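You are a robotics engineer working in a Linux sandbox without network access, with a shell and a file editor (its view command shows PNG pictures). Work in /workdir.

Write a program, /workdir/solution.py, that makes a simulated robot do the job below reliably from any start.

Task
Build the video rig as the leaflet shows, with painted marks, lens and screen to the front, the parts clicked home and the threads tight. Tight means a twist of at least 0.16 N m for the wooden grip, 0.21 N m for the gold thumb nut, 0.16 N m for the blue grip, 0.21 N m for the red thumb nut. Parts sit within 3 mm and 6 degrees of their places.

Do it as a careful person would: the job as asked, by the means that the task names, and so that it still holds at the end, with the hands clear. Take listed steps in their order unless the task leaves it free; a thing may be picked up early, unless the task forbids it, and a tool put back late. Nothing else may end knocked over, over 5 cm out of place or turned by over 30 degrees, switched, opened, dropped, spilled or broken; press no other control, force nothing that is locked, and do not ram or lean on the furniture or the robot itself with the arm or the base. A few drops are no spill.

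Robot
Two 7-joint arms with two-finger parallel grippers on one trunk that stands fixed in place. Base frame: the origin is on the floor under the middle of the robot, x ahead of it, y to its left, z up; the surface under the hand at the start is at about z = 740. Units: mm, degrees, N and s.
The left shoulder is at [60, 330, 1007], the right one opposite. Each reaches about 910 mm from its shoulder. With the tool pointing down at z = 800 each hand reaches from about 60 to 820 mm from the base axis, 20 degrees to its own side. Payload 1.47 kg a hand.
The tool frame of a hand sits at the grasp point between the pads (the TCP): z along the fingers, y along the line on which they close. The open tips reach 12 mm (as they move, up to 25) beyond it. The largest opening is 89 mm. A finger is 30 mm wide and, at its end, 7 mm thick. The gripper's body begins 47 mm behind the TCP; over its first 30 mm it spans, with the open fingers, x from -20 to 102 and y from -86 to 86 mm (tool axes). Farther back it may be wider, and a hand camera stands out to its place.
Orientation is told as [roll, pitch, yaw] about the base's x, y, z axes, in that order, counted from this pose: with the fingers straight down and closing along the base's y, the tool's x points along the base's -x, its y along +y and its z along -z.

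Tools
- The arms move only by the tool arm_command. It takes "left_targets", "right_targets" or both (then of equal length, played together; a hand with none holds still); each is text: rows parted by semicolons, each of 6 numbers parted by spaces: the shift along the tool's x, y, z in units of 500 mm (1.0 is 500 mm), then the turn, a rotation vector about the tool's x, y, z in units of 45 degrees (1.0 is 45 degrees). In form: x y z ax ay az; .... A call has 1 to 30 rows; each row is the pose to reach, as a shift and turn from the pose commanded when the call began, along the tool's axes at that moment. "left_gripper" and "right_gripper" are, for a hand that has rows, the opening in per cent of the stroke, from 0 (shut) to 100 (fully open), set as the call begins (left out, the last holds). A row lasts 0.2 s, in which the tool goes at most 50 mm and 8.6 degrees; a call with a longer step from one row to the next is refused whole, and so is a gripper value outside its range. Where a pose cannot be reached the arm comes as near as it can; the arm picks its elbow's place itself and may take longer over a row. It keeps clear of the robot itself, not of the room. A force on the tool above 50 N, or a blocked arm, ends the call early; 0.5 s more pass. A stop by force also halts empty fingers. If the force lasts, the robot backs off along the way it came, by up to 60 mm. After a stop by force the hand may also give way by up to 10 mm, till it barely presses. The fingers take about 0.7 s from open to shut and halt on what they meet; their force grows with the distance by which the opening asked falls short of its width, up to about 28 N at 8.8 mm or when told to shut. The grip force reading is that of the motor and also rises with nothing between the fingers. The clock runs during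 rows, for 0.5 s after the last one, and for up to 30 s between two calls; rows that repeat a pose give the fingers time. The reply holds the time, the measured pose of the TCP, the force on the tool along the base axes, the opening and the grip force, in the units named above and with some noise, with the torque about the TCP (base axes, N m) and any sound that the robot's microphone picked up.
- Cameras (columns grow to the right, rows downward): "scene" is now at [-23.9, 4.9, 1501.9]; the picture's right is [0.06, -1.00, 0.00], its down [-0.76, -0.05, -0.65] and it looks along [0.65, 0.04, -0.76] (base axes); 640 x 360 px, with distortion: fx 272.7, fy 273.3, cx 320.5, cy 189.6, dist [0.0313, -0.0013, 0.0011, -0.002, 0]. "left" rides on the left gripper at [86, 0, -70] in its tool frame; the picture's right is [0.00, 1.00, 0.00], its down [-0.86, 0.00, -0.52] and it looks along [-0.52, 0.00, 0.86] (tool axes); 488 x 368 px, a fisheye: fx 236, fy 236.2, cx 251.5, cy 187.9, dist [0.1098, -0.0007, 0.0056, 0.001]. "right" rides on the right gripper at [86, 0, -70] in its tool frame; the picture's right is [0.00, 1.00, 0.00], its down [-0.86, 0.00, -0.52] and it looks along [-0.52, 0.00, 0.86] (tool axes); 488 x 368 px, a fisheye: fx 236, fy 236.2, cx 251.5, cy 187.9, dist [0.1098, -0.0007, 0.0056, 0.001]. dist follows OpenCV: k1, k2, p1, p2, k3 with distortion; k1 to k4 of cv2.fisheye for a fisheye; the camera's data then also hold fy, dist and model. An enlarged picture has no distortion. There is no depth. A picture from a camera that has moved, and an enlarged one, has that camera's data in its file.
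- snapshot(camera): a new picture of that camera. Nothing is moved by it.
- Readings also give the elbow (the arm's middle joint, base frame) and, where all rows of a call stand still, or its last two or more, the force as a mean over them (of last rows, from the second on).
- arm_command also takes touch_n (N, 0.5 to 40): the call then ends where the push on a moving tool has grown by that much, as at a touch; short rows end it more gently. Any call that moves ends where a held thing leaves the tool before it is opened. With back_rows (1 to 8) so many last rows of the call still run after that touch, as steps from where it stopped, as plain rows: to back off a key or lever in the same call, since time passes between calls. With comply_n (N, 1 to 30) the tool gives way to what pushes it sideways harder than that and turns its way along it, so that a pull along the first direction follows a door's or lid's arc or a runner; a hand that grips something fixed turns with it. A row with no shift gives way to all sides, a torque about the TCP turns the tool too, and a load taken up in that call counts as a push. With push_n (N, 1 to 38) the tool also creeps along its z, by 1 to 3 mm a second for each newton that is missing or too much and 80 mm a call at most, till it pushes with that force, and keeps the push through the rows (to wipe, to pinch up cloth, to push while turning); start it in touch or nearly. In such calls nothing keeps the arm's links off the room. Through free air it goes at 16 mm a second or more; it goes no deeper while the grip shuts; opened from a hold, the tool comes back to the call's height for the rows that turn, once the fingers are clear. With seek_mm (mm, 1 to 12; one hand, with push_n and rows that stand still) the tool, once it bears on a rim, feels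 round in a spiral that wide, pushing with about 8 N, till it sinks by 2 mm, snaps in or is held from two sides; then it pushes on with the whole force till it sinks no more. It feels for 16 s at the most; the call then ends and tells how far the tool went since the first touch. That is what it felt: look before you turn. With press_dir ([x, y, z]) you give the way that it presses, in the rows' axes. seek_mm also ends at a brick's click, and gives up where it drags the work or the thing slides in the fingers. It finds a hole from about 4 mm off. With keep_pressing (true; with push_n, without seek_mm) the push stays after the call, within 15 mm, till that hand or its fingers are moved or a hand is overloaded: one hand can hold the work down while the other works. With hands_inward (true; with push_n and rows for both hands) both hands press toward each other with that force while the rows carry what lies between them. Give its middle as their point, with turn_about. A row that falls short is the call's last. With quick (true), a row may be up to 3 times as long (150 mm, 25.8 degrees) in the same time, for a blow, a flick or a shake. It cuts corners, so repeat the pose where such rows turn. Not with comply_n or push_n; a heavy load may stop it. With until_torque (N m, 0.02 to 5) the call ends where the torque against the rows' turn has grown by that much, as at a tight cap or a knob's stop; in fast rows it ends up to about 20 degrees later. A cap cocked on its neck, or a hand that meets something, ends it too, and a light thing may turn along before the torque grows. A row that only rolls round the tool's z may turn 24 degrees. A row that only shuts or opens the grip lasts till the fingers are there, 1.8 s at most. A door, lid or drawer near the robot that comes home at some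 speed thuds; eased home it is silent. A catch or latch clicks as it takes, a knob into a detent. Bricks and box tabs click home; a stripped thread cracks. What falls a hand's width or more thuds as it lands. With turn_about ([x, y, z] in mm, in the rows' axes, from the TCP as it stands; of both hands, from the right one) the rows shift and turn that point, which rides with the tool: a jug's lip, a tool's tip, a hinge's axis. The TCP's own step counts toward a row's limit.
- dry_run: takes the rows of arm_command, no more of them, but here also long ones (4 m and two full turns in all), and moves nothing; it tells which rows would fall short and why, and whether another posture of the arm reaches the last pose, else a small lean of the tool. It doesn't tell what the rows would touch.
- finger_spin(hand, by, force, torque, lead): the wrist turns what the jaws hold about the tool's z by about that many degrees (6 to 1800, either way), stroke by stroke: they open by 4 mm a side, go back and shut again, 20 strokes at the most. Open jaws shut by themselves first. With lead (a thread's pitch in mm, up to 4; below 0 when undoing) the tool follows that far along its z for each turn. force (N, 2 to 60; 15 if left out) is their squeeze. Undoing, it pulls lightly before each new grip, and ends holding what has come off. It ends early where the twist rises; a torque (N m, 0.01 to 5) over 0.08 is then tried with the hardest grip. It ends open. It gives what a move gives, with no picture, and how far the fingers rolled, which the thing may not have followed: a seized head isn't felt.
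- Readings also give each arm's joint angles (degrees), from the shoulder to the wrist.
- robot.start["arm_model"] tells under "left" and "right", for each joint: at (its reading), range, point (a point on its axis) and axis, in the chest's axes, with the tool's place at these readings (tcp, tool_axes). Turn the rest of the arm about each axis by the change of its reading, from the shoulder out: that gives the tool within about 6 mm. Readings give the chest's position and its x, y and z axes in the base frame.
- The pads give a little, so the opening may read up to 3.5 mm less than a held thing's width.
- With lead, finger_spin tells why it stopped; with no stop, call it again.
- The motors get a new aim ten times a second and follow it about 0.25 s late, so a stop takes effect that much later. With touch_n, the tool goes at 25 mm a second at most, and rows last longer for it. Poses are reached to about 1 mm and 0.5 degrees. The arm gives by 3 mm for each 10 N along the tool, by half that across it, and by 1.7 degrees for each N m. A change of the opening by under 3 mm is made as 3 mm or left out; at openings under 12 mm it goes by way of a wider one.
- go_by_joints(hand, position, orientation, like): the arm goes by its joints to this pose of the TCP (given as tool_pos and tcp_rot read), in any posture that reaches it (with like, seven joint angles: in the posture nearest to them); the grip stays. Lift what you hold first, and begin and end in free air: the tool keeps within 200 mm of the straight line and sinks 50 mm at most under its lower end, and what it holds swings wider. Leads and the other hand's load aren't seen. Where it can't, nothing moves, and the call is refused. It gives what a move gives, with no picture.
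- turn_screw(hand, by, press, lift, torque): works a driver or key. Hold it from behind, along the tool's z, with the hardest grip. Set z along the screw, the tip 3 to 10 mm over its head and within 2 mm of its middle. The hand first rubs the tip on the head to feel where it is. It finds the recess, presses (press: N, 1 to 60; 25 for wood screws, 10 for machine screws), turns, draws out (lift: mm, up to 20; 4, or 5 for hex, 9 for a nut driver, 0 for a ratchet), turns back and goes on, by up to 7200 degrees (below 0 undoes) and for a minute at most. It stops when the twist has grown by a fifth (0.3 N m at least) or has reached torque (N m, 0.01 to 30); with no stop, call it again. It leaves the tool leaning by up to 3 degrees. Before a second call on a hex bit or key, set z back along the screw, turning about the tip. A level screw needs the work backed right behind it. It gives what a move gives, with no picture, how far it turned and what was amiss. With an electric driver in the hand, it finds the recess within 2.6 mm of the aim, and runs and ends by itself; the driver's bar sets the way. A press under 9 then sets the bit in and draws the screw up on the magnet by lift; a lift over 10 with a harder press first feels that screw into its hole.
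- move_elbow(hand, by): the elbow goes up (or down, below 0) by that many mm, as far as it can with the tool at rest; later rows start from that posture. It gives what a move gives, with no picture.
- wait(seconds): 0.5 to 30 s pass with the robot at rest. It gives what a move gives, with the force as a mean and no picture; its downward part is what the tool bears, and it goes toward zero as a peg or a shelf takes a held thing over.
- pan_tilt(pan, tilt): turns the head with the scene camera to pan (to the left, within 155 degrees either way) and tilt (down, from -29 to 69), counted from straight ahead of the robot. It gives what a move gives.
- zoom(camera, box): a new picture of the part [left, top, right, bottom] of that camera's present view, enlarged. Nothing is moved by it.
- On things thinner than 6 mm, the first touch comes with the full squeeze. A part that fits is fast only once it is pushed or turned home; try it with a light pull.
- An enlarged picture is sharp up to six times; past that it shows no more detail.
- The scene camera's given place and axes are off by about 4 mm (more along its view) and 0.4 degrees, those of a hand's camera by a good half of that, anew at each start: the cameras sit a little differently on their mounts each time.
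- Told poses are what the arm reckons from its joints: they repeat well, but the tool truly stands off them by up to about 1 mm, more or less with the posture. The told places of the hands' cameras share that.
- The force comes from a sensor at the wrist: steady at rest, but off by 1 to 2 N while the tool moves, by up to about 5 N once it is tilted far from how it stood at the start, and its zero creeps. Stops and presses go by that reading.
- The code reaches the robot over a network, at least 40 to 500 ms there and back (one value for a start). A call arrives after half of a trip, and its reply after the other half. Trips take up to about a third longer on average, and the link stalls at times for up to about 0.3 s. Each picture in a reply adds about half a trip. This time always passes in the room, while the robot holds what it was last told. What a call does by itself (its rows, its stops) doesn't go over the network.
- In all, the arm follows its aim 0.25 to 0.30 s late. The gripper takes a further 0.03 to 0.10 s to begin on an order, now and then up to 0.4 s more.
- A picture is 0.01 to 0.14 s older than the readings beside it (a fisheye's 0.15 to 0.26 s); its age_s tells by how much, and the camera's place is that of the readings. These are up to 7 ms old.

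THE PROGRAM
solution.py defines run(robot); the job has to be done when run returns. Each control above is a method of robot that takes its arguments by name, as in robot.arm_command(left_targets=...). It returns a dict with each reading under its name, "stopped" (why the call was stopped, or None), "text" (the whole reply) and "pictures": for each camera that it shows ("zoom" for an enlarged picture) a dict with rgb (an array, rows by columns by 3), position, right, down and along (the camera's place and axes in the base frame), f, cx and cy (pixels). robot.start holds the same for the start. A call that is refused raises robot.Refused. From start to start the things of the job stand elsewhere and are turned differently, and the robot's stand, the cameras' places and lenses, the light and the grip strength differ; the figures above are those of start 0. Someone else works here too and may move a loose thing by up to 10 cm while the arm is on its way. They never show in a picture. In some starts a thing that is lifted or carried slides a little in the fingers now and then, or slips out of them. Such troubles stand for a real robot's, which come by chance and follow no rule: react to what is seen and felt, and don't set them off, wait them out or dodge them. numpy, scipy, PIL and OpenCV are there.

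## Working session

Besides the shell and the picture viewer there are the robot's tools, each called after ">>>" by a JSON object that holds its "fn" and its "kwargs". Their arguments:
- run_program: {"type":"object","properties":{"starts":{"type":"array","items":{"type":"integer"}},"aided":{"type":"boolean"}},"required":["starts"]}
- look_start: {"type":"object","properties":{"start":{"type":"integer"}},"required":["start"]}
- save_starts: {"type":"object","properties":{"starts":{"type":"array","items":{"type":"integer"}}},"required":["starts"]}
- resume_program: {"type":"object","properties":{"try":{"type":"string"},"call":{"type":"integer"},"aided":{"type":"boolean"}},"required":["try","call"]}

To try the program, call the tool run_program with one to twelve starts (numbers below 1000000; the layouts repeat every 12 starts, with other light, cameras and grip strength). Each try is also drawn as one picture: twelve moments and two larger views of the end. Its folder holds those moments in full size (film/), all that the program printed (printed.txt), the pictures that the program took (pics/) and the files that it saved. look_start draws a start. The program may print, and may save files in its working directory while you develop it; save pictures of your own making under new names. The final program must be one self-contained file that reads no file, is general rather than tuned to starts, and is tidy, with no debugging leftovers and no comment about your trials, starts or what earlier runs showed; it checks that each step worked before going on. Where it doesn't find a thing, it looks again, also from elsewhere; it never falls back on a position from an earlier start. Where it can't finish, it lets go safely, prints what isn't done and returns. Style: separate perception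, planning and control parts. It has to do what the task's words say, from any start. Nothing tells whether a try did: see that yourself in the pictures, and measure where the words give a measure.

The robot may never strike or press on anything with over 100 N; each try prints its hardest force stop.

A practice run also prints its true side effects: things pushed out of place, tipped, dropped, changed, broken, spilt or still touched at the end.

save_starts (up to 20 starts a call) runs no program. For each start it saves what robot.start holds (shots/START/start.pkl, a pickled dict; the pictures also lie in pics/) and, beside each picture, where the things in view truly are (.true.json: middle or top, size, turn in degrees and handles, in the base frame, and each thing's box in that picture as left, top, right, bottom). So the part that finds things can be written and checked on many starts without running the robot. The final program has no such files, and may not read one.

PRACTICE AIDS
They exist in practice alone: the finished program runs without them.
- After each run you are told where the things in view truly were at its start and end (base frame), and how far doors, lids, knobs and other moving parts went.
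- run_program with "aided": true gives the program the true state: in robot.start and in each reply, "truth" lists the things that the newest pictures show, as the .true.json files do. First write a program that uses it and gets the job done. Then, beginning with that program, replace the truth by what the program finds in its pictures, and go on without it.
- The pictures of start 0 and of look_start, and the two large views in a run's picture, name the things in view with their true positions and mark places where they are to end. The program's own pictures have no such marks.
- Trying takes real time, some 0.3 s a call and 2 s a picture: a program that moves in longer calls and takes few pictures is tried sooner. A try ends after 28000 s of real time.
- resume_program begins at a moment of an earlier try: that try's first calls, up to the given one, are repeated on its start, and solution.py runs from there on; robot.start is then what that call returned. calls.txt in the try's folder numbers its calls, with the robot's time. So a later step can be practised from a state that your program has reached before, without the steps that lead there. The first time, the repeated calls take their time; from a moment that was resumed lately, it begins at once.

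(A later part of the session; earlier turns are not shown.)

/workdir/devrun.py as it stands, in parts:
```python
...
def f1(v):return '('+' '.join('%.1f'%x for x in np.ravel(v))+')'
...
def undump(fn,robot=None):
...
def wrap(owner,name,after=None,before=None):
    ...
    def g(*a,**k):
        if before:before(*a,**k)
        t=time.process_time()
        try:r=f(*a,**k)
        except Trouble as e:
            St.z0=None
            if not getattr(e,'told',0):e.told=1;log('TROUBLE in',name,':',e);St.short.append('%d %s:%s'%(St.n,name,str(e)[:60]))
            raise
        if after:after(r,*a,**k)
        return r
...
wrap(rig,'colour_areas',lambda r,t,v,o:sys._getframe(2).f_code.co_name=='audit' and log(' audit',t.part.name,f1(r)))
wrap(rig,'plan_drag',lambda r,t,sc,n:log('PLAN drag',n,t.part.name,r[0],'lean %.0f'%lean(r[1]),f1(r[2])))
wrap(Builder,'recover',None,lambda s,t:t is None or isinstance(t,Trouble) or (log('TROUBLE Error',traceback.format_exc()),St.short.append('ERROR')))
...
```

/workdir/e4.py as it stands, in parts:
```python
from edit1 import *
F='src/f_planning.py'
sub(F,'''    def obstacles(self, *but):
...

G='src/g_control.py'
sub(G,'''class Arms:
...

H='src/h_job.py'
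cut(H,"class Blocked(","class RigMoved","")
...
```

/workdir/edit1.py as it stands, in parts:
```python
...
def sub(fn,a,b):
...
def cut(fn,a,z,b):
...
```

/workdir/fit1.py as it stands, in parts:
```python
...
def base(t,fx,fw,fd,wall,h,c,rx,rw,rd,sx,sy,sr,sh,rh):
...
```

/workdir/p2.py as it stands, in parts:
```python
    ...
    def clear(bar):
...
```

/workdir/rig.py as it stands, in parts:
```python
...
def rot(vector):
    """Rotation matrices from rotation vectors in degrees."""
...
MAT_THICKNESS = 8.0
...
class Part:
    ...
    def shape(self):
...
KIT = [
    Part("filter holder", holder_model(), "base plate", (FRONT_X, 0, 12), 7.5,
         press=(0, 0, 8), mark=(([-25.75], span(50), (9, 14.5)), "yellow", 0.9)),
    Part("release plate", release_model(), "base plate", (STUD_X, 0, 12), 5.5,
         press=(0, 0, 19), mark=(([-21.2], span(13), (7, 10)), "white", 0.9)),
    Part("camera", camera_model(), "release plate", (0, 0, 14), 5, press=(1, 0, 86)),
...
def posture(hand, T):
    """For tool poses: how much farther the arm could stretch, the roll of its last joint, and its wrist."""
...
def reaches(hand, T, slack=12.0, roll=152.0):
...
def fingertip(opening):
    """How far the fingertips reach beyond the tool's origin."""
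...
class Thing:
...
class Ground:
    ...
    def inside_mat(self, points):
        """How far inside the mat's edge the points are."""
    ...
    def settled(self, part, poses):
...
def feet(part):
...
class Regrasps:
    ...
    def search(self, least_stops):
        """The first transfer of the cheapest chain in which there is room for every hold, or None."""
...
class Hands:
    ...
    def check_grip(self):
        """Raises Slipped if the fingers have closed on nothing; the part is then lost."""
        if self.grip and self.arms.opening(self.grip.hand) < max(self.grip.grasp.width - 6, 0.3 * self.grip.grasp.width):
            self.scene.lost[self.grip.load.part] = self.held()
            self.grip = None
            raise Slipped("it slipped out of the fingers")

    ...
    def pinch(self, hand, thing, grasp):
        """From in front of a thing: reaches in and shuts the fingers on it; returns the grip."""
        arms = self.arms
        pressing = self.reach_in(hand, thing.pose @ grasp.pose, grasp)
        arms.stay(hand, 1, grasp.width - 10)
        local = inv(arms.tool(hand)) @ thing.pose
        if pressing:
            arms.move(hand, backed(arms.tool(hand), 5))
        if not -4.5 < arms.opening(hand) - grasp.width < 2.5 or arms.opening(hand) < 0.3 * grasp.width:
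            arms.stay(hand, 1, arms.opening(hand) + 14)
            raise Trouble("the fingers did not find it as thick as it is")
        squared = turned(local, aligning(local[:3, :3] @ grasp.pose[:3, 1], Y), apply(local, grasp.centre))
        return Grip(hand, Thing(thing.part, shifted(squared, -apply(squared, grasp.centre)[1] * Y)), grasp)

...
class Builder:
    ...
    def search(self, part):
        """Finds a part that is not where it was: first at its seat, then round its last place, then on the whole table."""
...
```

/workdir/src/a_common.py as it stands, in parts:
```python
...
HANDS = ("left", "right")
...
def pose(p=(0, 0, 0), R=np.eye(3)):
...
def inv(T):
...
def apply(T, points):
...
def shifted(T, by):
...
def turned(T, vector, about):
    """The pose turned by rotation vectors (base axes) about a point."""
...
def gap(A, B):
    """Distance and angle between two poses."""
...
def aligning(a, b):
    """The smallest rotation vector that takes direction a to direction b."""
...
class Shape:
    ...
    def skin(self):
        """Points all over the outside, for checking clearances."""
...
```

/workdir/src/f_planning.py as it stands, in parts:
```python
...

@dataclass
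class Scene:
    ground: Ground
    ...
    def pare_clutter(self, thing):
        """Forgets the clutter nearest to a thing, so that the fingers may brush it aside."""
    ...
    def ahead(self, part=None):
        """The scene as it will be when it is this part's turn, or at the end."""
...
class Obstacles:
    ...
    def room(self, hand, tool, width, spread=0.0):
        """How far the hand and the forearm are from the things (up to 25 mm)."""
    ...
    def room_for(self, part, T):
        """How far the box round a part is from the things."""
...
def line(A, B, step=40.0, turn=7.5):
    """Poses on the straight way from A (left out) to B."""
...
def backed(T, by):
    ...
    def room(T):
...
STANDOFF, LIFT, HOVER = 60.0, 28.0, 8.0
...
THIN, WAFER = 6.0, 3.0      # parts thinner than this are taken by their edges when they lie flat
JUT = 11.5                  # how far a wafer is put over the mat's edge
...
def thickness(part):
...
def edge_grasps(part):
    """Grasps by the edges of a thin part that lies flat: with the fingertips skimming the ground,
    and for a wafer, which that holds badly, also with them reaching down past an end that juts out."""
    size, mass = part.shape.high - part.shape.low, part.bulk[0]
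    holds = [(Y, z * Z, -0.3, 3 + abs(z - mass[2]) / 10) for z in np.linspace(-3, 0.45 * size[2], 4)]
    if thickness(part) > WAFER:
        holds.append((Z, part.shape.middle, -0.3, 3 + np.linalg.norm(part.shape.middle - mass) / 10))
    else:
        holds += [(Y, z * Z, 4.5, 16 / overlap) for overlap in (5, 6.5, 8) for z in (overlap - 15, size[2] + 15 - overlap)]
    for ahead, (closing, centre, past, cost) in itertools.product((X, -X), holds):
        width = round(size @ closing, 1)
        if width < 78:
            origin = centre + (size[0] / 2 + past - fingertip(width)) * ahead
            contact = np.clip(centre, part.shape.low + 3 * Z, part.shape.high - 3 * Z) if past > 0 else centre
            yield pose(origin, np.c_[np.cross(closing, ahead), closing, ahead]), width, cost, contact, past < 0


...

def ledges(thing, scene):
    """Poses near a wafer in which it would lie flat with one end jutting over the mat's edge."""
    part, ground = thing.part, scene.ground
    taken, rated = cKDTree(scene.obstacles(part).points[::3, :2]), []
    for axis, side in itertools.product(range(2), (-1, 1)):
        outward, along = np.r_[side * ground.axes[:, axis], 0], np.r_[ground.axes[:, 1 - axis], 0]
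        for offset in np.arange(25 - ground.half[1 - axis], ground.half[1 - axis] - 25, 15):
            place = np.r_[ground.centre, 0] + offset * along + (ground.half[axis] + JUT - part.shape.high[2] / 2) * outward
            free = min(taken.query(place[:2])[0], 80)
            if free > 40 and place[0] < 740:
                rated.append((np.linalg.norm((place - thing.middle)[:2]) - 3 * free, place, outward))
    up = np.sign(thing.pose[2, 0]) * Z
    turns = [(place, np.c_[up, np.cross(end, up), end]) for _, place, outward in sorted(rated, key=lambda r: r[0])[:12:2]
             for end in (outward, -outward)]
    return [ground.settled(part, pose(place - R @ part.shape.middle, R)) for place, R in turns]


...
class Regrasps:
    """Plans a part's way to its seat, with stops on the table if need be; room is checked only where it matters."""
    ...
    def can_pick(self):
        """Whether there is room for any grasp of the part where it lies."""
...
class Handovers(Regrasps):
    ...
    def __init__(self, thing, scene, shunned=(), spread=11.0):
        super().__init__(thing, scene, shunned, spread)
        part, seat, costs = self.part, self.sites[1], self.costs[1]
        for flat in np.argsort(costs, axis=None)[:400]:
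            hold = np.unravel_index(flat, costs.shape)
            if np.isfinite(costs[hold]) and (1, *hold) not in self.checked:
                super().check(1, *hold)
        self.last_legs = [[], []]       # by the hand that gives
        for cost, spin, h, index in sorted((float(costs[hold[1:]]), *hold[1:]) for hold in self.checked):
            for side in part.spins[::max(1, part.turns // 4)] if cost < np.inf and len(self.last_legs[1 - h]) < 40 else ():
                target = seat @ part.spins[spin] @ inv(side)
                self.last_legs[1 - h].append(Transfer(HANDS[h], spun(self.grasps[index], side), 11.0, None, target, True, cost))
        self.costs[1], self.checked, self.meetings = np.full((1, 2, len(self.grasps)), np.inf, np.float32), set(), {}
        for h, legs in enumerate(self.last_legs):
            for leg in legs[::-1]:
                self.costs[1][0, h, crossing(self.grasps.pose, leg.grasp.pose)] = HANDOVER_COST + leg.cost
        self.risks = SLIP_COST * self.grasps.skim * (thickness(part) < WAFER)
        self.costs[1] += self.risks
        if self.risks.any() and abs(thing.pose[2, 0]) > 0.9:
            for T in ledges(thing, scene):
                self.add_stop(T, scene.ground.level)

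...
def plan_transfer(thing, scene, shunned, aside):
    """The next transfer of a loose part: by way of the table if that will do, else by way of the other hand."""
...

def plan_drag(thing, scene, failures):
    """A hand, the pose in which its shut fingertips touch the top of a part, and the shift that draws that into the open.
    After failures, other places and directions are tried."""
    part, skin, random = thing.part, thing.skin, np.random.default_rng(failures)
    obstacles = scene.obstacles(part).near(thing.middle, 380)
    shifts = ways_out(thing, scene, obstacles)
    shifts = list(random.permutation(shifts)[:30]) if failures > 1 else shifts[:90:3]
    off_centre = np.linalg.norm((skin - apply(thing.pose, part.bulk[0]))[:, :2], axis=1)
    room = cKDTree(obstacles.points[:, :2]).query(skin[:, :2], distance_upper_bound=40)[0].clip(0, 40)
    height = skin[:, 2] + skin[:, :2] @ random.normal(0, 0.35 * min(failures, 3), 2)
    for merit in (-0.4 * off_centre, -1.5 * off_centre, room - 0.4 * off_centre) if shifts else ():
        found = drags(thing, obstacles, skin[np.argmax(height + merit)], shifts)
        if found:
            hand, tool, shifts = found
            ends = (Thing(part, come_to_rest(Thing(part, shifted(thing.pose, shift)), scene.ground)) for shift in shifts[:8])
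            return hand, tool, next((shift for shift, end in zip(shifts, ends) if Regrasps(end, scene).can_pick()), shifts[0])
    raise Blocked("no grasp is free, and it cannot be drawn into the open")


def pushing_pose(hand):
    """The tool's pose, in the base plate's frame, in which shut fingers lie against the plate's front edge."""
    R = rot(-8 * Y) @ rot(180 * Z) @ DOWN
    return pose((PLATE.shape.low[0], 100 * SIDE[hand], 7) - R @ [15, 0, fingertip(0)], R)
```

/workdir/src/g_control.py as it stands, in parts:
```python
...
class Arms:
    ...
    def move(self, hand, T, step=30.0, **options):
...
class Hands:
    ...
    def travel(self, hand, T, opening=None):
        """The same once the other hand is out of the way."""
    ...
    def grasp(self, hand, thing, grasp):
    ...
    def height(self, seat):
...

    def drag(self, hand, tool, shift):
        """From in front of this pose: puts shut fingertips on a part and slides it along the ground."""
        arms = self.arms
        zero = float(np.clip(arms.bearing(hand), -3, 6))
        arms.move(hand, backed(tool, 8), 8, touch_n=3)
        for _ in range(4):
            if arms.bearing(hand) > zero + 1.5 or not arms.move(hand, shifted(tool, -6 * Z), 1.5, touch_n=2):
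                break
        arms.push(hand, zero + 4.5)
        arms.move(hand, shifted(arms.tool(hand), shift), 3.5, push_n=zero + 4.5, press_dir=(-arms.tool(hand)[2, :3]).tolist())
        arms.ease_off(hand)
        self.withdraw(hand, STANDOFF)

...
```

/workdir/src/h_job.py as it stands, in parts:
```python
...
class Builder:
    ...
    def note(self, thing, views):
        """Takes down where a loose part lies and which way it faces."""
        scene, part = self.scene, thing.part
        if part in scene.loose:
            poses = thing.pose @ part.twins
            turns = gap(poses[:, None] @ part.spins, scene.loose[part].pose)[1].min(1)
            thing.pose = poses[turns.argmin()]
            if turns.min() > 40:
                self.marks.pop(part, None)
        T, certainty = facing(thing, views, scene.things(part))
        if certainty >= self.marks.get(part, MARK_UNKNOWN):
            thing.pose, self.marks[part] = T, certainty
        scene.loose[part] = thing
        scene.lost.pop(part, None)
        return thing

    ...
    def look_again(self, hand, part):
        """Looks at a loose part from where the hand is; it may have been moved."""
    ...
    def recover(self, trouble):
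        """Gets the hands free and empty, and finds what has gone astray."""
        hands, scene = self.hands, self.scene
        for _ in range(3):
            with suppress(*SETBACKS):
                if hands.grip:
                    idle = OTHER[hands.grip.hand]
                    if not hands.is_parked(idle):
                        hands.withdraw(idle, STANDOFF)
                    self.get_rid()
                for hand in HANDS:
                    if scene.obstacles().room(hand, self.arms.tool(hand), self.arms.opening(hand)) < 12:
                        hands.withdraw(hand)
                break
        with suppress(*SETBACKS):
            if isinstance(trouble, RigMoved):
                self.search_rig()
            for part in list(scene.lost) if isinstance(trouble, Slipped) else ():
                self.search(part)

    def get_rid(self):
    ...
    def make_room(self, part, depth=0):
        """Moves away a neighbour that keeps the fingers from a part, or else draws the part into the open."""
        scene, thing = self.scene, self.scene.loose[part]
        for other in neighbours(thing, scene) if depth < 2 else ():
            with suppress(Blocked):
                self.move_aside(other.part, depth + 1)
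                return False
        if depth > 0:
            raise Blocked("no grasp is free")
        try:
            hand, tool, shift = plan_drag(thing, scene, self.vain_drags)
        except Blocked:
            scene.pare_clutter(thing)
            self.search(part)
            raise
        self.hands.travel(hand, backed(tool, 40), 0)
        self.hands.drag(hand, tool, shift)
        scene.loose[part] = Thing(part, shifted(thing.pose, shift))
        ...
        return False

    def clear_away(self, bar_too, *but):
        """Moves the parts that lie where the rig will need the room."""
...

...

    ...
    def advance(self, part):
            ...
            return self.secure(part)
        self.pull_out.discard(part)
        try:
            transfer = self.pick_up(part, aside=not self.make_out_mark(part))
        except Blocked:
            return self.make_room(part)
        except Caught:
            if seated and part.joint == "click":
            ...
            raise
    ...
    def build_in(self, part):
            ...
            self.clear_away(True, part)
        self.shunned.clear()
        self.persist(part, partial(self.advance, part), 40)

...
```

```bash
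cd /workdir; for s in 20 22 27 33; do echo == $s; grep -h "EXP\|PLAN\|TROUBLE" runs/034_start$s/log.txt | grep -v "in persist" | sed 's/memory card //; s/TROUBLE in/T/; s/centre.*//; s/cost.*//; s/lean //; s/it slipped out of the fingers/slip/; s/the fingers did not find it as thick as it is/thick/' | cut -c1-60 | tr '\n' ';' | cut -c1-2300; echo; done
```

```text
== 20
65 PLAN left x 2.1 0/0 final ;73 EXP HELD ok;75 EXP drop at (605.2 -128.6 797.9);106 PLAN right y 23.8 0/0 to (487.5 208.0 749.0) ;117 T take : thick;118 PLAN right y 23.8 0/0 to (487.5 208.0 749.0) ;137 PLAN left y 23.8 0/45 HANDOVER ;145 PLAN left y 23.8 2/45 HANDOVER ;171 EXP HELD ok;173 EXP drop at (448.2 -184.1 789.9);200 PLAN left y 23.8 0/0 to (487.5 -167.0 749.0) ;213 T take : slip;242 PLAN left y 23.8 0/0 to (487.5 208.0 749.0) ;263 PLAN left y 23.8 1/45 HANDOVER ;267 PLAN left y 23.8 1/45 HANDOVER ;292 EXP HELD ok;294 EXP drop at (570.1 135.5 797.9);325 PLAN left y 23.8 0/0 to (487.5 238.0 749.0) ;336 T take : slip;364 PLAN left y 23.8 0/0 to (487.5 238.0 749.0) ;381 T set_down : slip;406 PLAN left y 23.8 2/45 HANDOVER ;432 EXP HELD ok;434 EXP drop at (554.4 55.5 797.9);463 PLAN left y 23.8 0/0 to (487.5 -167.0 749.0) ;474 T take : thick;475 PLAN right y 23.8 0/0 to (487.5 -167.0 749.0) ;490 T go : slip;515 PLAN left y 23.8 0/0 to (487.5 238.0 749.0) ;526 T take : thick;527 PLAN right y 23.8 0/0 to (487.5 -197.0 749.0) ;548 PLAN right y 23.8 0/45 HANDOVER ;552 PLAN right y 23.8 2/0 to (487.5 -197.0 749.0) ;568 T set_down : slip;596 PLAN right y 23.8 1/45 HANDOVER ;621 EXP HELD ok;623 EXP drop at (484.5 301.9 789.9);651 PLAN left y 23.8 0/0 to (487.5 238.0 749.0) ;664 T go : slip;689 PLAN left y 23.8 0/0 to (487.5 238.0 749.0) ;700 T take : thick;701 PLAN left y 23.8 0/0 to (487.5 -182.0 749.0)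 ;717 T go : the arm cannot go that way;719 T put_down : slip;765 PLAN left y 23.8 0/0 to (487.5 -167.0 749.0) ;778 T take : thick;779 PLAN left y 23.8 0/0 to (487.5 -167.0 749.0) ;783 PLAN left y 23.8 0/0 to (487.5 -167.0 749.0) ;794 T take : thick;795 PLAN left y 23.8 0/0 to (487.5 -167.0 749.0) ;801 PLAN left y 23.8 0/0 to (487.5 -167.0 749.0) ;814 T go : slip;842 T plan_transfer : no grasp is free;842 PLAN top bar left x 28.0 5/0 aside to (410.0 0.0 739.9) ;859 PLAN right y 23.8 1/0 to (487.5 -2.0 749.0) ;872 T take : thick;873 PLAN drag 0 mic mount right 0 (-25.0 43.3 0.0);884 EXP drag mic mount (-30.0 59.9 0.5);884 PLAN drag 2 orange battery left 15 (-46.0 38.6 0.0);927 EXP drag orange battery (-1.2 0.5 -0.9);

== 22
65 PLAN left x 2.1 0/0 final ;73 EXP HELD ok;75 EXP drop at (502.8 337.6 799.5);103 PLAN left y 23.8 1/0 to (486.0 179.6 750.6) ;114 T take : thick;115 PLAN left y 23.8 1/0 to (486.3 89.6 750.6) ;121 PLAN left y 23.8 1/0 to (486.3 89.6 750.6) ;132 T take : thick;133 PLAN left y 23.8 1/0 to (486.0 179.6 750.6) ;154 PLAN left y 23.8 0/45 HANDOVER ;180 EXP HELD ok;182 EXP drop at (462.7 -341.8 791.5);209 PLAN right y 23.8 0/0 to (487.6 -330.4 750.6) ;220 T take : slip;245 PLAN right y 23.8 0/0 to (487.6 -330.4 750.6) ;258 T go : slip;285 PLAN right y 23.8 1/45 HANDOVER ;289 PLAN right y 23.8 2/45 HANDOVER ;293 PLAN right y 23.8 3/0 to (487.5 -315.4 750.6) ;312 PLAN right y 23.8 0/45 HANDOVER ;337 EXP HELD ok;339 EXP drop at (461.9 416.0 791.5);366 PLAN left y 23.8 0/0 to (486.0 179.6 750.6) ;387 PLAN left y 23.8 0/45 HANDOVER ;413 EXP HELD ok;415 EXP drop at (526.9 43.5 799.5);450 PLAN left y 23.8 0/0 to (486.0 179.6 750.6) ;461 T take : thick;462 PLAN left y 23.8 0/0 to (486.0 179.6 750.6) ;475 T go : slip;503 PLAN left y 23.8 0/0 to (486.1 164.6 750.6)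 ;516 T go : slip;541 PLAN left y 23.8 0/0 to (486.0 179.6 750.6) ;560 PLAN left y 23.8 0/45 HANDOVER ;586 EXP HELD ok;588 EXP drop at (573.6 -361.9 799.5);617 PLAN right y 23.8 0/0 to (539.3 -396.7 750.6) ;630 T go : slip;659 PLAN right y 23.8 3/0 to (524.3 -396.8 750.6) ;670 T take : thick;671 PLAN right y 23.8 1/0 to (524.3 -396.8 750.6) ;684 T take : thick;685 PLAN right y 23.8 2/0 to (524.3 -396.8 750.6) ;698 T take : thick;699 PLAN right y 23.8 2/0 to (539.3 -396.7 750.6) ;712 T take : thick;713 PLAN right y 23.8 1/0 to (554.3 -396.7 750.6) ;719 PLAN right y 23.8 1/0 to (487.6 -330.4 750.6) ;734 T take : thick;735 PLAN right y 23.8 1/0 to (539.3 -396.7 750.6) ;743 PLAN right y 23.8 1/0 to (539.3 -396.7 750.6) ;754 T take : thick;755 PLAN right y 23.8 1/0 to (487.6 -330.4 750.6) ;776 PLAN right y 23.8 0/45 HANDOVER ;801 EXP HELD ok;803 EXP drop at (468.1 444.8 791.5);830 PLAN left y 23.8 0/0 to (486.0 179.6 750.6) ;834 PLAN left y 23.8 0/0 to (486.0 179.6 750.6) ;853 PLAN left y 23.8 0/45 HANDOVER ;878 EXP HELD ok;880 EXP drop at (630.4 -387.0 791.5);908 PLAN right y 23.8 0/0 to (487.6 -345.4 750.6) ;919 T take : thick;920 PLAN right y 23.8 0/0 to (487.6 -345.4 750.6) ;931 T take : thick;932 PLAN right y 23.8

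== 27
63 PLAN left x 2.1 0/0 final ;71 EXP HELD ok;73 EXP drop at (455.4 -139.5 790.4);102 PLAN right y 23.8 0/0 to (485.5 -190.0 749.4) ;121 PLAN right y 23.8 0/45 HANDOVER ;125 PLAN right y 23.8 3/45 HANDOVER ;152 EXP HELD ok;154 EXP drop at (571.8 63.6 798.4);181 PLAN left y 23.8 0/0 to (485.5 -190.0 749.4) ;194 T take : thick;195 PLAN left y 23.8 0/0 to (485.5 -190.0 749.4) ;238 PLAN left y 23.8 0/0 to (485.5 380.0 749.4) ;259 PLAN left y 23.8 0/45 HANDOVER ;287 EXP HELD ok;289 EXP drop at (626.8 -341.5 790.4);318 PLAN right y 23.8 21/0 to (485.5 -280.0 749.4) ;337 PLAN right y 23.8 0/45 HANDOVER ;361 EXP HELD ok;363 EXP drop at (420.4 -9.4 790.4);398 PLAN left y 23.8 0/0 to (485.5 -190.0 749.4) ;410 T go : the arm cannot go that way;420 PLAN right y 23.8 0/45 HANDOVER ;447 EXP HELD ok;449 EXP drop at (476.9 403.8 790.4);476 PLAN left y 23.8 0/0 to (485.5 380.0 749.4) ;495 PLAN left y 23.8 0/45 HANDOVER ;521 EXP HELD ok;523 EXP drop at (421.3 58.4 790.4);554 PLAN left y 23.8 0/0 to (485.5 -190.0 749.4) ;573 PLAN right y 23.8 0/45 HANDOVER ;600 EXP HELD ok;602 EXP drop at (541.6 -42.5 798.4);630 PLAN right y 23.8 0/0 to (485.5 -190.0 749.4) ;649 PLAN right y 23.8 0/45 HANDOVER ;675 EXP HELD ok;677 EXP drop at (426.3 -88.4 790.4);706 PLAN right y 23.8 0/0 to (485.5 -190.0 749.4) ;717 T take : slip;744 PLAN right y 23.8 0/0 to (485.5 -190.0 749.4) ;763 PLAN right y 23.8 0/45 HANDOVER ;792 EXP HELD ok;794 EXP drop at (541.3 251.6 798.4);824 PLAN left y 23.8 0/0 to (485.5 380.0 749.4) ;835 T take : thick;836 PLAN left y 23.8 0/0 to (485.5 380.0 749.4) ;851 T go : slip;882 PLAN left y 23.8 1/0 to (485.5 380.0 749.4) ;893 T take : thick;894 PLAN left y 23.8 0/0 to (485.5 380.0 749.4) ;907 T take : thick;908 PLAN left y 23.8 0/45 HANDOVER ;914 PLAN left y 23.8 1/0 to (485.5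 380.0 749.4) ;935 PLAN left y 23.8 0/45 HANDOVER ;962 EXP HELD ok;964 EXP drop at (437.8 -392.6 790.4);991 PLAN right y 23.8 0/0 to (485.5 -280.0 749.4) ;1010 PLAN drag 0 mic mount right 0 (10.0 -17.3 0.0);1024 EXP drag mic mount (4.7 -11.8 -1.1);1024 PLAN drag 2 orange battery left 0 (-3.5 -19.7 0.0);1040 EXP drag orange battery (-4.4 -18.5 0.3);

== 33
63 PLAN left x 2.1 15/15 final ;72 EXP HELD ok;74 EXP drop at (528.3 108.6 798.7);103 PLAN left y 23.8 0/0 to (481.5 -92.0 749.7) ;120 T set_down : slip;148 PLAN right y 23.8 1/45 HANDOVER ;174 EXP HELD ok;176 EXP drop at (461.0 3.0 790.7);205 PLAN left y 23.8 0/0 to (481.5 -92.0 749.7) ;216 T take : thick;217 PLAN left y 23.8 0/0 to (481.5 -92.0 749.7) ;221 PLAN left y 23.8 0/0 to (481.5 -92.0 749.7) ;232 T take : thick;233 PLAN right y 23.8 0/0 to (481.5 -92.0 749.7) ;254 PLAN right y 23.8 0/45 HANDOVER ;279 EXP HELD ok;281 EXP drop at (520.6 -94.1 798.7);314 PLAN left y 23.8 0/0 to (481.5 -92.0 749.7) ;327 T go : slip;357 PLAN left y 23.8 0/0 to (481.5 -92.0 749.7) ;368 T take : thick;369 PLAN right y 23.8 0/0 to (481.5 -92.0 749.7) ;390 PLAN right y 23.8 0/45 HANDOVER ;416 EXP HELD ok;418 EXP drop at (544.3 234.9 798.7);444 PLAN left y 23.8 0/0 to (481.5 223.0 749.7) ;457 T go : slip;479 PLAN left y 23.8 1/0 to (481.5 223.0 749.7) ;490 T take : thick;491 PLAN left y 23.8 1/0 to (481.5 223.0 749.7) ;502 T take : thick;503 PLAN right y 23.8 0/0 to (481.5 238.0 749.7) ;509 PLAN left y 23.8 2/0 to (481.5 208.0 749.7) ;522 T take : thick;523 PLAN left y 23.8 1/0 to (481.5 208.0 749.7) ;534 T take : thick;535 PLAN left y 23.8 0/0 to (481.5 208.0 749.7) ;546 T take : thick;547 PLAN left y 23.8 1/0 to (481.5 208.0 749.7) ;558 T take : thick;559 PLAN left y 23.8 1/0 to (481.5 208.0 749.7) ;570 T take : thick;571 PLAN left y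 23.8 1/0 to (481.5 208.0 749.7) ;582 T take : thick;583 PLAN left y 23.8 1/0 to (481.5 208.0 749.7) ;594 T take : thick;595 PLAN left y 23.8 1/0 to (481.5 208.0 749.7) ;606 T take : thick;607 PLAN left y 23.8 1/0 to (481.5 208.0 749.7) ;618 T take : thick;619 PLAN left y 23.8 1/0 to (481.5 208.0 749.7) ;630 T take : thick;631 PLAN left y 23.8 1/0 to (481.5 208.0 749.7) ;635 PLAN left y 23.8 1/0 to (481.5 208.0 749.7) ;646 T take : thick;647 PLAN left y 23.8 1/0 to (481.5 208.0 749.7) ;658 T take : thick;659 PLAN left y 23.8 1/0 to (481.5 208.0 749.7) ;670 T take : thick;671 PLAN left y 23.8 1/0 to (481.5 208.0 749.7) ;682 T take : thick;683 PLAN left y 23.8 1/0 to (481.5 208.0 749.7) ;694 T take : thick;695 PLAN left y 23.8 1/0 to (481.5 193.0 749.7) ;706 T take : thick;707 PLAN left y 23.8 1/0 to (481.5 208.0 749.7) ;718 T take : thick;719 PLAN
```

```bash
cd /workdir; awk '$1>=535 && $1<=570' runs/034_start33/log.txt | grep -v "facing" | cut -c1-130 ; cat > /tmp/t.py <<'E'
import re,sys
for s in (20,22,27,33):
    L=open(f'/workdir/runs/034_start{s}/log.txt').read().split('\n');out=[]
    for i,l in enumerate(L):
        if 'push_n=8' in l:
            f=lambda l:[float(x) for x in re.findall(r'-?\d+\.\d+',l.split('(',1)[1])]
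            a,b=f(l),f(L[i+1]);w=lambda l:float(re.search(r' w ([\d.]+)',l).group(1))
            out.append('%s%s dz%.1f w%.0f>%.0f F%.0f'%(l.split()[1],'M' if a[2]>769 else 'T',b[2]-a[2],w(L[i+1]),w(L[i+2]),a[8]))
    print(s,'; '.join(out))
E
python3 /tmp/t.py
```

```text
535    l r4  (496.3 241.7 823.2) (0.2 0.6 171.4) F (0.4 0.2 0.9)  w 27.2
535 TROUBLE in persist : no headway with the memory card
535 PLAN memory card left y 23.8 lean 0/0 to (481.5 208.0 749.7) cost 15.3 centre (0.0 0.0 14.3)
537    l r2 gripper=39.1 (505.9 242.3 833.9) (0.3 0.1 171.4) F (0.5 0.1 0.5)  w 34.4
539  recheck memory (509.6 238.5 749.2) up(1.00 0.01 0.01) yaw 168 err(0.6 -0.5 0.2) moved(2.9) v7/6
540    l r1  (508.1 238.5 812.4) (0.6 0.7 168.3) F (0.6 0.1 0.7)  w 34.4
541    l r7 touch_n=4 (507.7 239.4 779.2) (0.9 0.5 168.3) F (0.4 -0.3 0.8)  w 34.4
542    l r11 touch_n=2 (507.9 239.8 772.6) (0.9 0.5 168.3) F (0.4 0.2 1.2)  w 34.4 touch10
543    l r4 push_n=8 (508.2 240.5 772.0) (0.6 0.3 168.4) F (-2.3 1.5 8.7) T0.17 0.19 0.06 w 34.8
544    l r1 gripper=15.5 (510.5 240.3 774.7) (0.7 0.9 168.1) F (1.1 2.0 10.8)  w 10.8
545    l r1  (507.9 239.1 775.1) (0.7 0.6 168.0) F (0.9 -0.4 3.6)  w 14.0
546    l r1 gripper=31.5 (507.6 240.3 773.8) (0.7 0.6 168.5) F (0.7 0.3 1.1)  w 28.1
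546 TROUBLE in take : the fingers did not find it as thick as it is
547    l r4  (506.9 240.0 819.0) (0.8 0.7 168.5) F (0.4 0.1 0.8)  w 28.1
547 TROUBLE in persist : no headway with the memory card
547 PLAN memory card left y 23.8 lean 1/0 to (481.5 208.0 749.7) cost 17.1 centre (-0.0 -0.0 -3.0)
549    l r2 gripper=39.1 (491.2 244.2 833.3) (0.8 0.3 168.1) F (0.5 -0.1 0.9)  w 35.2
551  recheck memory (508.4 237.8 749.9) up(1.00 0.01 0.02) yaw 167 err(-0.6 -0.2 0.9) moved(1.5) v7/7
552    l r1  (488.7 242.8 811.9) (0.7 0.8 166.8) F (0.3 0.1 0.8)  w 35.2
553    l r7 touch_n=4 (490.2 242.9 780.2) (0.1 1.1 166.3) F (0.6 0.1 1.1)  w 35.2
554    l r11 touch_n=2 (489.7 241.8 772.1) (0.1 1.1 166.4) F (0.6 0.1 1.1)  w 35.2 touch10
555    l r4 push_n=8 (489.8 242.0 771.8) (-0.1 1.1 166.4) F (-2.3 0.6 7.8) T0.08 0.16 0.05 w 35.2
556    l r1 gripper=15.5 (492.2 242.4 774.4) (0.1 1.4 166.7) F (-1.4 2.4 12.3)  w 13.6
557    l r1  (490.1 242.2 774.8) (0.2 1.2 166.6) F (1.1 0.2 2.6)  w 13.6
558    l r1 gripper=31.0 (490.2 241.9 774.5) (0.2 1.2 166.6) F (0.4 -0.5 3.4)  w 27.2
558 TROUBLE in take : the fingers did not find it as thick as it is
559    l r4  (489.8 241.7 819.5) (0.3 1.0 166.6) F (1.0 0.0 1.0)  w 27.6
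559 TROUBLE in persist : no headway with the memory card
559 PLAN memory card left y 23.8 lean 1/0 to (481.5 208.0 749.7) cost 17.3 centre (0.0 0.0 14.3)
561    l r2 gripper=39.1 (504.8 239.6 833.3) (0.3 0.8 166.6) F (0.9 0.2 1.0)  w 34.4
563  recheck memory (508.5 242.7 749.8) up(1.00 0.02 0.01) yaw 166 err(0.5 -0.3 0.8) moved(4.8) v7/7
564    l r1  (506.9 244.8 813.2) (1.2 0.6 166.0) F (0.8 0.3 1.0)  w 34.4
565    l r7 touch_n=4 (507.1 243.5 779.8) (1.2 0.6 166.0) F (0.8 0.4 1.1)  w 34.4
566    l r11 touch_n=2 (507.3 243.4 772.6) (1.1 0.7 166.0) F (0.8 0.3 1.3)  w 34.4 touch10
567    l r4 push_n=8 (507.4 243.4 772.3) (0.8 0.6 166.1) F (-0.9 0.8 7.6) T0.14 0.17 0.04 w 34.8
568    l r1 gripper=15.5 (509.3 243.3 774.2) (0.7 1.0 166.0) F (1.2 0.8 9.8)  w 13.6
569    l r1  (506.6 243.1 775.0) (0.8 0.7 165.9) F (1.2 -0.6 3.1)  w 13.2
570    l r1 gripper=30.6 (506.2 243.0 774.0) (0.8 0.7 165.9) F (0.5 -0.3 1.9)  w 27.2
570 TROUBLE in take : the fingers did not find it as thick as it is
20 rM dz2.5 w10>10 F9; rM dz0.8 w24>24 F9; lT dz0.7 w24>24 F8; lT dz0.5 w24>24 F9; lM dz0.8 w24>24 F8; lM dz0.7 w24>24 F8; lM dz0.7 w24>14 F8; rM dz0.7 w24>24 F7; lM dz3.1 w13>13 F9; rM dz0.7 w24>24 F9; rM dz1.2 w24>24 F9; lT dz0.5 w24>24 F8; lT dz2.7 w14>14 F8; lT dz0.5 w24>24 F7; lM dz2.5 w14>14 F7; lM dz2.7 w14>13 F8; lM dz0.9 w24>24 F7; rM dz2.2 w14>14 F8
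22 lM dz4.0 w17>9 F7; lM dz2.7 w16>14 F10; lM dz0.6 w24>24 F9; rT dz0.6 w24>24 F5; rT dz0.9 w24>24 F8; rM dz0.8 w24>24 F8; lT dz0.8 w24>24 F7; lM dz2.9 w13>13 F7; lM dz0.9 w24>24 F8; lM dz0.6 w24>24 F8; lM dz0.8 w24>24 F10; rM dz0.4 w24>24 F7; rM dz3.8 w12>15 F8; rM dz3.3 w14>14 F8; rM dz3.3 w17>14 F7; rM dz2.0 w14>14 F8; rM dz2.7 w16>14 F9; rM dz3.0 w13>13 F8; rM dz0.6 w24>24 F8; lT dz0.7 w24>24 F8; rM dz3.7 w16>14 F7; rM dz2.7 w11>14 F10; rM dz2.8 w16>16 F8
27 rT dz0.7 w24>24 F8; lM dz0.6 w14>14 F9; lM dz0.6 w24>24 F8; rM dz-0.8 w24>24 F7; lT dz0.6 w24>24 F8; lT dz0.7 w24>24 F8; lT dz0.7 w24>24 F8; rM dz0.8 w24>24 F8; rT dz0.7 w24>24 F8; rT dz0.8 w24>24 F9; lM dz2.5 w14>14 F7; lM dz0.9 w24>24 F8; lM dz2.1 w14>14 F8; lM dz2.9 w14>14 F6; lM dz0.9 w24>24 F8; rT dz0.6 w24>24 F8
33 lM dz0.6 w24>24 F9; lT dz2.9 w14>14 F7; lT dz1.8 w14>14 F7; rT dz0.6 w24>24 F9; lM dz0.7 w24>24 F9; lM dz2.5 w14>14 F8; rM dz0.6 w24>24 F9; lM dz0.7 w24>24 F9; lM dz2.7 w14>14 F9; lM dz2.3 w14>14 F8; lM dz2.6 w14>14 F8; lM dz2.8 w9>13 F8; lM dz2.7 w11>14 F9; lM dz2.6 w14>14 F8; lM dz1.9 w14>13 F8; lM dz2.7 w14>13 F8; lM dz1.6 w24>10 F8; lM dz2.5 w8>10 F10; lM dz3.5 w14>14 F8; lM dz2.4 w14>14 F8; lM dz2.6 w14>14 F10; lM dz2.6 w12>11 F8; lM dz2.7 w14>14 F8; lM dz2.4 w14>14 F9; lM dz2.2 w9>13 F9; lM dz3.8 w15>13 F9; lM dz2.8 w14>13 F10; lM dz1.7 w17>14 F8; lM dz2.6 w14>13 F8; lM dz2.9 w14>14 F8; lM dz2.5 w14>14 F8; lM dz3.6 w15>14 F8; lM dz0.9 w24>24 F8; lM dz0.7 w24>24 F8
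```

```bash
cd /workdir; cat > e9.py <<'E'
from edit1 import *
H='src/h_job.py';G='src/g_control.py';F='src/f_planning.py'
cut(F,'''def ledges(thing, scene):''','''@dataclass
class Transfer:''','''def levelled(thing):
    """The pose of a thing, made exactly level if it is thin and lies about flat."""
    part, across = thing.part, thing.pose[:3, 0]
    if thickness(part) < THIN and np.ptp(thing.skin[:, 2]) < thickness(part) + 2.2:
        return turned(thing.pose, aligning(across, np.sign(across[2]) * Z), thing.middle)
    return thing.pose


def ledges(thing, scene):
    """Poses in which a wafer would lie flat with its foot jutting over the mat's edge; the handiest come first."""
    part, ground = thing.part, scene.ground
    taken, up, rated = cKDTree(scene.obstacles(part).points[::3, :2]), np.sign(thing.pose[2, 0]) * Z, []
    for axis, side in itertools.product(range(2), (-1, 1)):
        outward, along = np.r_[side * ground.axes[:, axis], 0], np.r_[ground.axes[:, 1 - axis], 0]
        for offset in np.arange(25 - ground.half[1 - axis], ground.half[1 - axis] - 25, 20):
            foot = np.r_[ground.centre, 0] + offset * along + (ground.half[axis] + JUT) * outward
            free = min(taken.query(foot[:2])[0], 70)
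            if free > 40 and foot[0] < 740:
                T = ground.settled(part, pose(foot, np.c_[up, np.cross(up, outward), -outward]))
                rated.append((np.linalg.norm((foot - thing.middle)[:2]) - 2 * free, T))
    return [T for _, T in sorted(rated, key=lambda pair: pair[0])]


''')
sub(F,"            for T in ledges(thing, scene):","            for T in ledges(thing, scene)[:12:2]:")
sub(F,'''        holds += [(Y, z * Z, 4.5, 16 / overlap) for overlap in (5, 6.5, 8) for z in (overlap - 15, size[2] + 15 - overlap)]
''','''        holds += [(Y, (overlap - 15) * Z, 4.5, 16 / overlap) for overlap in (5, 6.5, 8)]
''')
sub(F,'''            contact = np.clip(centre, part.shape.low + 3 * Z, part.shape.high - 3 * Z) if past > 0 else centre
            yield pose(origin, np.c_[np.cross(closing, ahead), closing, ahead]), width, cost, contact, past < 0
''','''            R = np.c_[np.cross(closing, ahead), closing, ahead]
            yield pose(origin, R), width, cost, centre if past < 0 else 3 * Z, past < 0
''')
sub(F,"also with them reaching down past an end that juts out.","also with them reaching down past its foot where that juts out.")
sub(F,'''def pushing_pose(hand):''','''def plan_slide(thing, scene):
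    """For a wafer that lies flat on the mat: a hand, and the poses from which and to which its shut fingertips slide it
    till its foot juts over the edge. None if it is no such part, juts out already, or has no clear way."""
    part, ground, up = thing.part, scene.ground, np.sign(thing.pose[2, 0])
    fingers = apply(thing.pose, np.outer((-1.8, 1.8), part.shape.high * Y) + 5.2 * Z)
    if thickness(part) > WAFER or np.abs(thing.skin[:, 2] - ground.level - MAT_THICKNESS - 1).max() > 4:
        return None
    if ground.inside_mat(fingers).max() < -4:
        return None
    obstacles = scene.obstacles(part)
    least = min(obstacles.room_for(part, thing.pose), 5) - 1
    origin = part.shape.middle + 6 * Z + up * (thickness(part) / 2 + fingertip(0)) * X
    holds = [pose(origin, np.c_[side * up * Y, -side * Z, -up * X]) for side in (-1, 1)]
    for goal in ledges(thing, scene)[:30]:
        way = np.array([thing.pose, *line(thing.pose, shifted(goal, (thing.pose[2, 3] - goal[2, 3]) * Z), 10)])
        for hand, hold in itertools.product(HANDS, holds) if all(obstacles.room_for(part, T) > least for T in way) else ():
            tools = way @ hold
            if (reaches(hand, np.array([backed(tools[0], 40), *tools, backed(tools[-1], STANDOFF)])).all()
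                    and np.abs(np.diff(posture(hand, tools)[1])).max() < 90 and all(obstacles.room(hand, T, 0.0) > 2 for T in tools)):
                return hand, tools[0], tools[-1]
    return None


def pushing_pose(hand):''')
cut(F,'''def plan_drag(thing, scene, failures):''','''    part, skin, random =''','''def plan_drag(thing, scene, failures):
    """A hand, and the poses from which and to which its shut fingertips, on the top of a part, draw that into the open.
    After failures, other places and directions are tried."""
''')
sub(F,'''            return hand, tool, next((shift for shift, end in zip(shifts, ends) if Regrasps(end, scene).can_pick()), shifts[0])
''','''            shift = next((shift for shift, end in zip(shifts, ends) if Regrasps(end, scene).can_pick()), shifts[0])
            return hand, tool, shifted(tool, shift)
''')
sub(G,'''    def drag(self, hand, tool, shift):
        """From in front of this pose: puts shut fingertips on a part and slides it along the ground."""''','''    def drag(self, hand, tool, end):
        """From in front of the first pose: puts shut fingertips on a part, and slides it along the ground to the second."""''')
sub(G,'''        arms.move(hand, shifted(arms.tool(hand), shift), 3.5, push_n=zero + 4.5, press_dir=(-arms.tool(hand)[2, :3]).tolist())
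''','''        arms.move(hand, end @ inv(tool) @ arms.tool(hand), 4, push_n=zero + 4.5, press_dir=(-arms.tool(hand)[2, :3]).tolist())
''')
cut(H,'''        try:
            hand, tool, shift = plan_drag''','''    def clear_away''','''        try:
            way = plan_drag(thing, scene, self.vain_drags)
        except Blocked:
            scene.pare_clutter(thing)
            self.search(part)
            raise
        self.drag(part, *way)
        return False

    def drag(self, part, hand, tool, end):
        """Slides a part along the ground under the fingertips, and sees where it has got to."""
        scene, before = self.scene, self.scene.loose[part]
        self.hands.travel(hand, backed(tool, 40), 0)
        if self.look_again(hand, part) and np.less(gap(scene.loose[part].pose, before.pose), (6, 15)).all():
            self.hands.drag(hand, tool, end)
            scene.loose[part] = Thing(part, end @ inv(tool) @ scene.loose[part].pose)
            self.look_again(hand, part)
        self.vain_drags = self.vain_drags + 1 if np.less(gap(scene.loose[part].pose, before.pose), (6, 15)).all() else 0

''')
sub(H,'''        self.pull_out.discard(part)
        try:
''','''        self.pull_out.discard(part)
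        way = self.vain_drags < 3 and plan_slide(scene.loose[part], scene)
        if way:
            return self.drag(part, *way)
        try:
''')
sub(H,'''        self.shunned.clear()
''','''        self.shunned, self.vain_drags = [], 0
''')
sub(H,'''        scene, part = self.scene, thing.part
        if part in scene.loose:
            poses =''','''        scene, part = self.scene, thing.part
        thing.pose = levelled(thing)
        if part in scene.loose:
            poses =''')
E
python3 e9.py; sed -n '/^class Thing/,/^def /p' src/*.py | head -40; grep -n "^def turned" -A6 src/a_common.py; grep -n "^def between" -A10 src/a_common.py
```

```text
class Thing:
    part: Part
    pose: np.ndarray
    pictures: tuple = ()        # those taken of it since it last moved

    @property
    def middle(self):
        return apply(self.pose, self.part.shape.middle)

    @property
    def skin(self):
        return apply(self.pose, self.part.shape.skin)

    @property
    def bodies(self):
        shape = self.part.shape
        return [apply(self.pose, v) for v, _ in shape.pieces[:shape.solids]]

    def hides(self, points, eye):
        back = inv(self.pose)
        return self.part.shape.hides(apply(back, points), apply(back, eye))


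def unhidden(points, eye, things):
74:def turned(T, vector, about):
75-    """The pose turned by rotation vectors (base axes) about a point."""
76-    R = rot(vector)
77-    return pose(about - (R @ np.asarray(about)[..., None])[..., 0], R) @ T
78-
79-
80-def gap(A, B):
98:def between(A, B, shares):
99-    shares = np.asarray(shares, float)[:, None]
100-    return pose(A[:3, 3] + shares * (B[:3, 3] - A[:3, 3]), A[:3, :3] @ rot(shares * rotvec(A[:3, :3].T @ B[:3, :3])))
101-
102-
103-def frame_along(direction):
104-    """A rotation whose z is the direction."""
105-    return rot(aligning(Z, direction))
106-
107-
108-def sphere(count):
```

```bash
cd /workdir; cat > e9.py <<'E'
from edit1 import *
H='src/h_job.py';G='src/g_control.py';F='src/f_planning.py'
cut(H,'''        if self.look_again(hand, part) and np.less''','''    def clear_away''','''        self.hands.drag(hand, tool, end)
        scene.loose[part] = Thing(part, end @ inv(tool) @ before.pose)
        moved = np.linalg.norm(self.look_again(hand, part).middle - before.middle) > 8
        self.vain_drags = 0 if moved else self.vain_drags + 1

''')
sub(F,'''    part, ground, up = thing.part, scene.ground, np.sign(thing.pose[2, 0])
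    fingers = apply(thing.pose, np.outer((-1.8, 1.8), part.shape.high * Y) + 5.2 * Z)
    if thickness(part) > WAFER or np.abs(thing.skin[:, 2] - ground.level - MAT_THICKNESS - 1).max() > 4:
        return None
    if ground.inside_mat(fingers).max() < -4:
        return None
''','''    part, ground, up = thing.part, scene.ground, np.sign(thing.pose[2, 0])
    on_mat = thickness(part) < WAFER and np.abs(thing.skin[:, 2] - ground.level - MAT_THICKNESS - 1).max() < 4
    beside_foot = apply(thing.pose, np.outer((-1, 1), (part.shape.high[1] + 12.5) * Y) + 5.3 * Z)
    if not on_mat or ground.inside_mat(beside_foot).max() < -4:
        return None
''')
sub(H,'''            for part in list(scene.lost) if isinstance(trouble, Slipped) else ():
''','''            for part in list(scene.lost) if isinstance(trouble, Slipped) else ():
                self.vain_drags = 0
''')
E
python3 e9.py; python3 build.py; sed -i "s/'lean %.0f'%lean(r\[1\]),f1(r\[2\])))/'lean %.0f'%lean(r[1]),f1(r[2][:3,3]-r[1][:3,3])))\nwrap(rig,'plan_slide',lambda r,t,sc:r and log('PLAN slide',r[0],f1(r[1][:3,3]),f1(r[2][:3,3]),'%.0f'%gap(r[1],r[2])[1]))/" devrun.py; cat > p9.py <<'E'
from dbg import *
b,_=undump(sys.argv[1]);base=b.scene;rng=np.random.default_rng(1);part=KIT[5]
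for k in range(24):
    sc=base.ahead(part);t0=time.time()
    for _ in range(99):
        R=rot(rng.uniform(0,360)*Z)@rot(aligning(X*rng.choice([-1,1]),-Z));T=sc.ground.settled(part,pose(np.array([rng.uniform(500,800),rng.uniform(-380,440),0])-R@part.shape.middle,R))
        if sc.obstacles(part).room_for(part,T)>2 and np.ptp(sc.ground.height(apply(T,feet(part))))<1:break
    t=sc.loose[part]=Thing(part,T);r=plan_slide(t,sc);o=f1(t.middle)
    if r:
        t=sc.loose[part]=Thing(part,r[2]@inv(r[1])@T);o+=' %s %s %.0f again %s'%(r[0],f1(t.middle),gap(r[1],r[2])[1],plan_slide(t,sc) is not None)
    try:tr=plan_transfer(t,sc,[],False);o+=' skim %s onward %s'%(tr.grasp.skim,bool(tr.onward))
    except Blocked:o+=' blocked'
    print(o,'%.1f'%(time.time()-t0))
E
python3 p9.py runs/033_start41/ck_05.pkl
```

```text
3459 lines
(627.0 298.7 750.9) left (501.4 200.0 750.9) 112 again False skim False onward True 4.0
(598.9 266.5 750.9) left (501.3 220.0 750.9) 166 again False skim False onward True 2.6
(578.7 235.3 750.9) left (501.4 220.0 750.9) 107 again False skim False onward True 2.6
(662.4 -152.9 750.9) blocked 4.6
(654.8 -285.0 750.9) blocked 4.5
(733.0 122.7 750.9) skim True onward False 4.3
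(692.4 319.2 750.9) left (630.0 444.7 750.9) 68 again False skim False onward True 2.8
(752.0 37.8 750.9) blocked 4.4
(725.9 -258.7 750.9) blocked 3.0
(736.1 -222.9 750.9) blocked 3.2
(763.0 7.0 750.9) blocked 3.8
(584.6 -203.5 750.9) blocked 3.2
(741.5 410.2 750.9) blocked 4.2
(768.4 -33.4 750.9) blocked 3.9
(765.7 161.5 750.9) skim True onward False 3.2
(730.6 -206.4 750.9) blocked 3.7
(747.6 -245.1 750.9) blocked 4.6
(595.0 186.9 750.9) left (501.4 220.0 750.9) 45 again False skim False onward True 1.8
(689.6 284.4 750.9) left (501.4 220.0 750.9) 48 again False skim False onward True 2.2
(709.4 -274.5 750.9) blocked 3.2
(751.9 215.7 750.9) left (501.4 220.0 750.9) 16 again False skim False onward True 2.4
(585.1 -122.4 750.9) blocked 3.9
(673.0 416.8 750.9) left (670.0 444.6 750.9) 23 again False skim False onward True 2.3
(727.8 109.5 750.9) skim True onward False 4.4
```

```bash
cd /workdir; sed -i 's/<1150/<750/; s/rng.uniform(420,640)/rng.uniform(470,680)/' dev.cfg; sed -i 's/b.shunned.clear() if n%4==0 else 0;n+=1/n+=1/; s/h=b.hands;g=h.grip;log(/b.shunned.clear();h=b.hands;g=h.grip;log(/' dev.cfg
```

```text
(no output)
```

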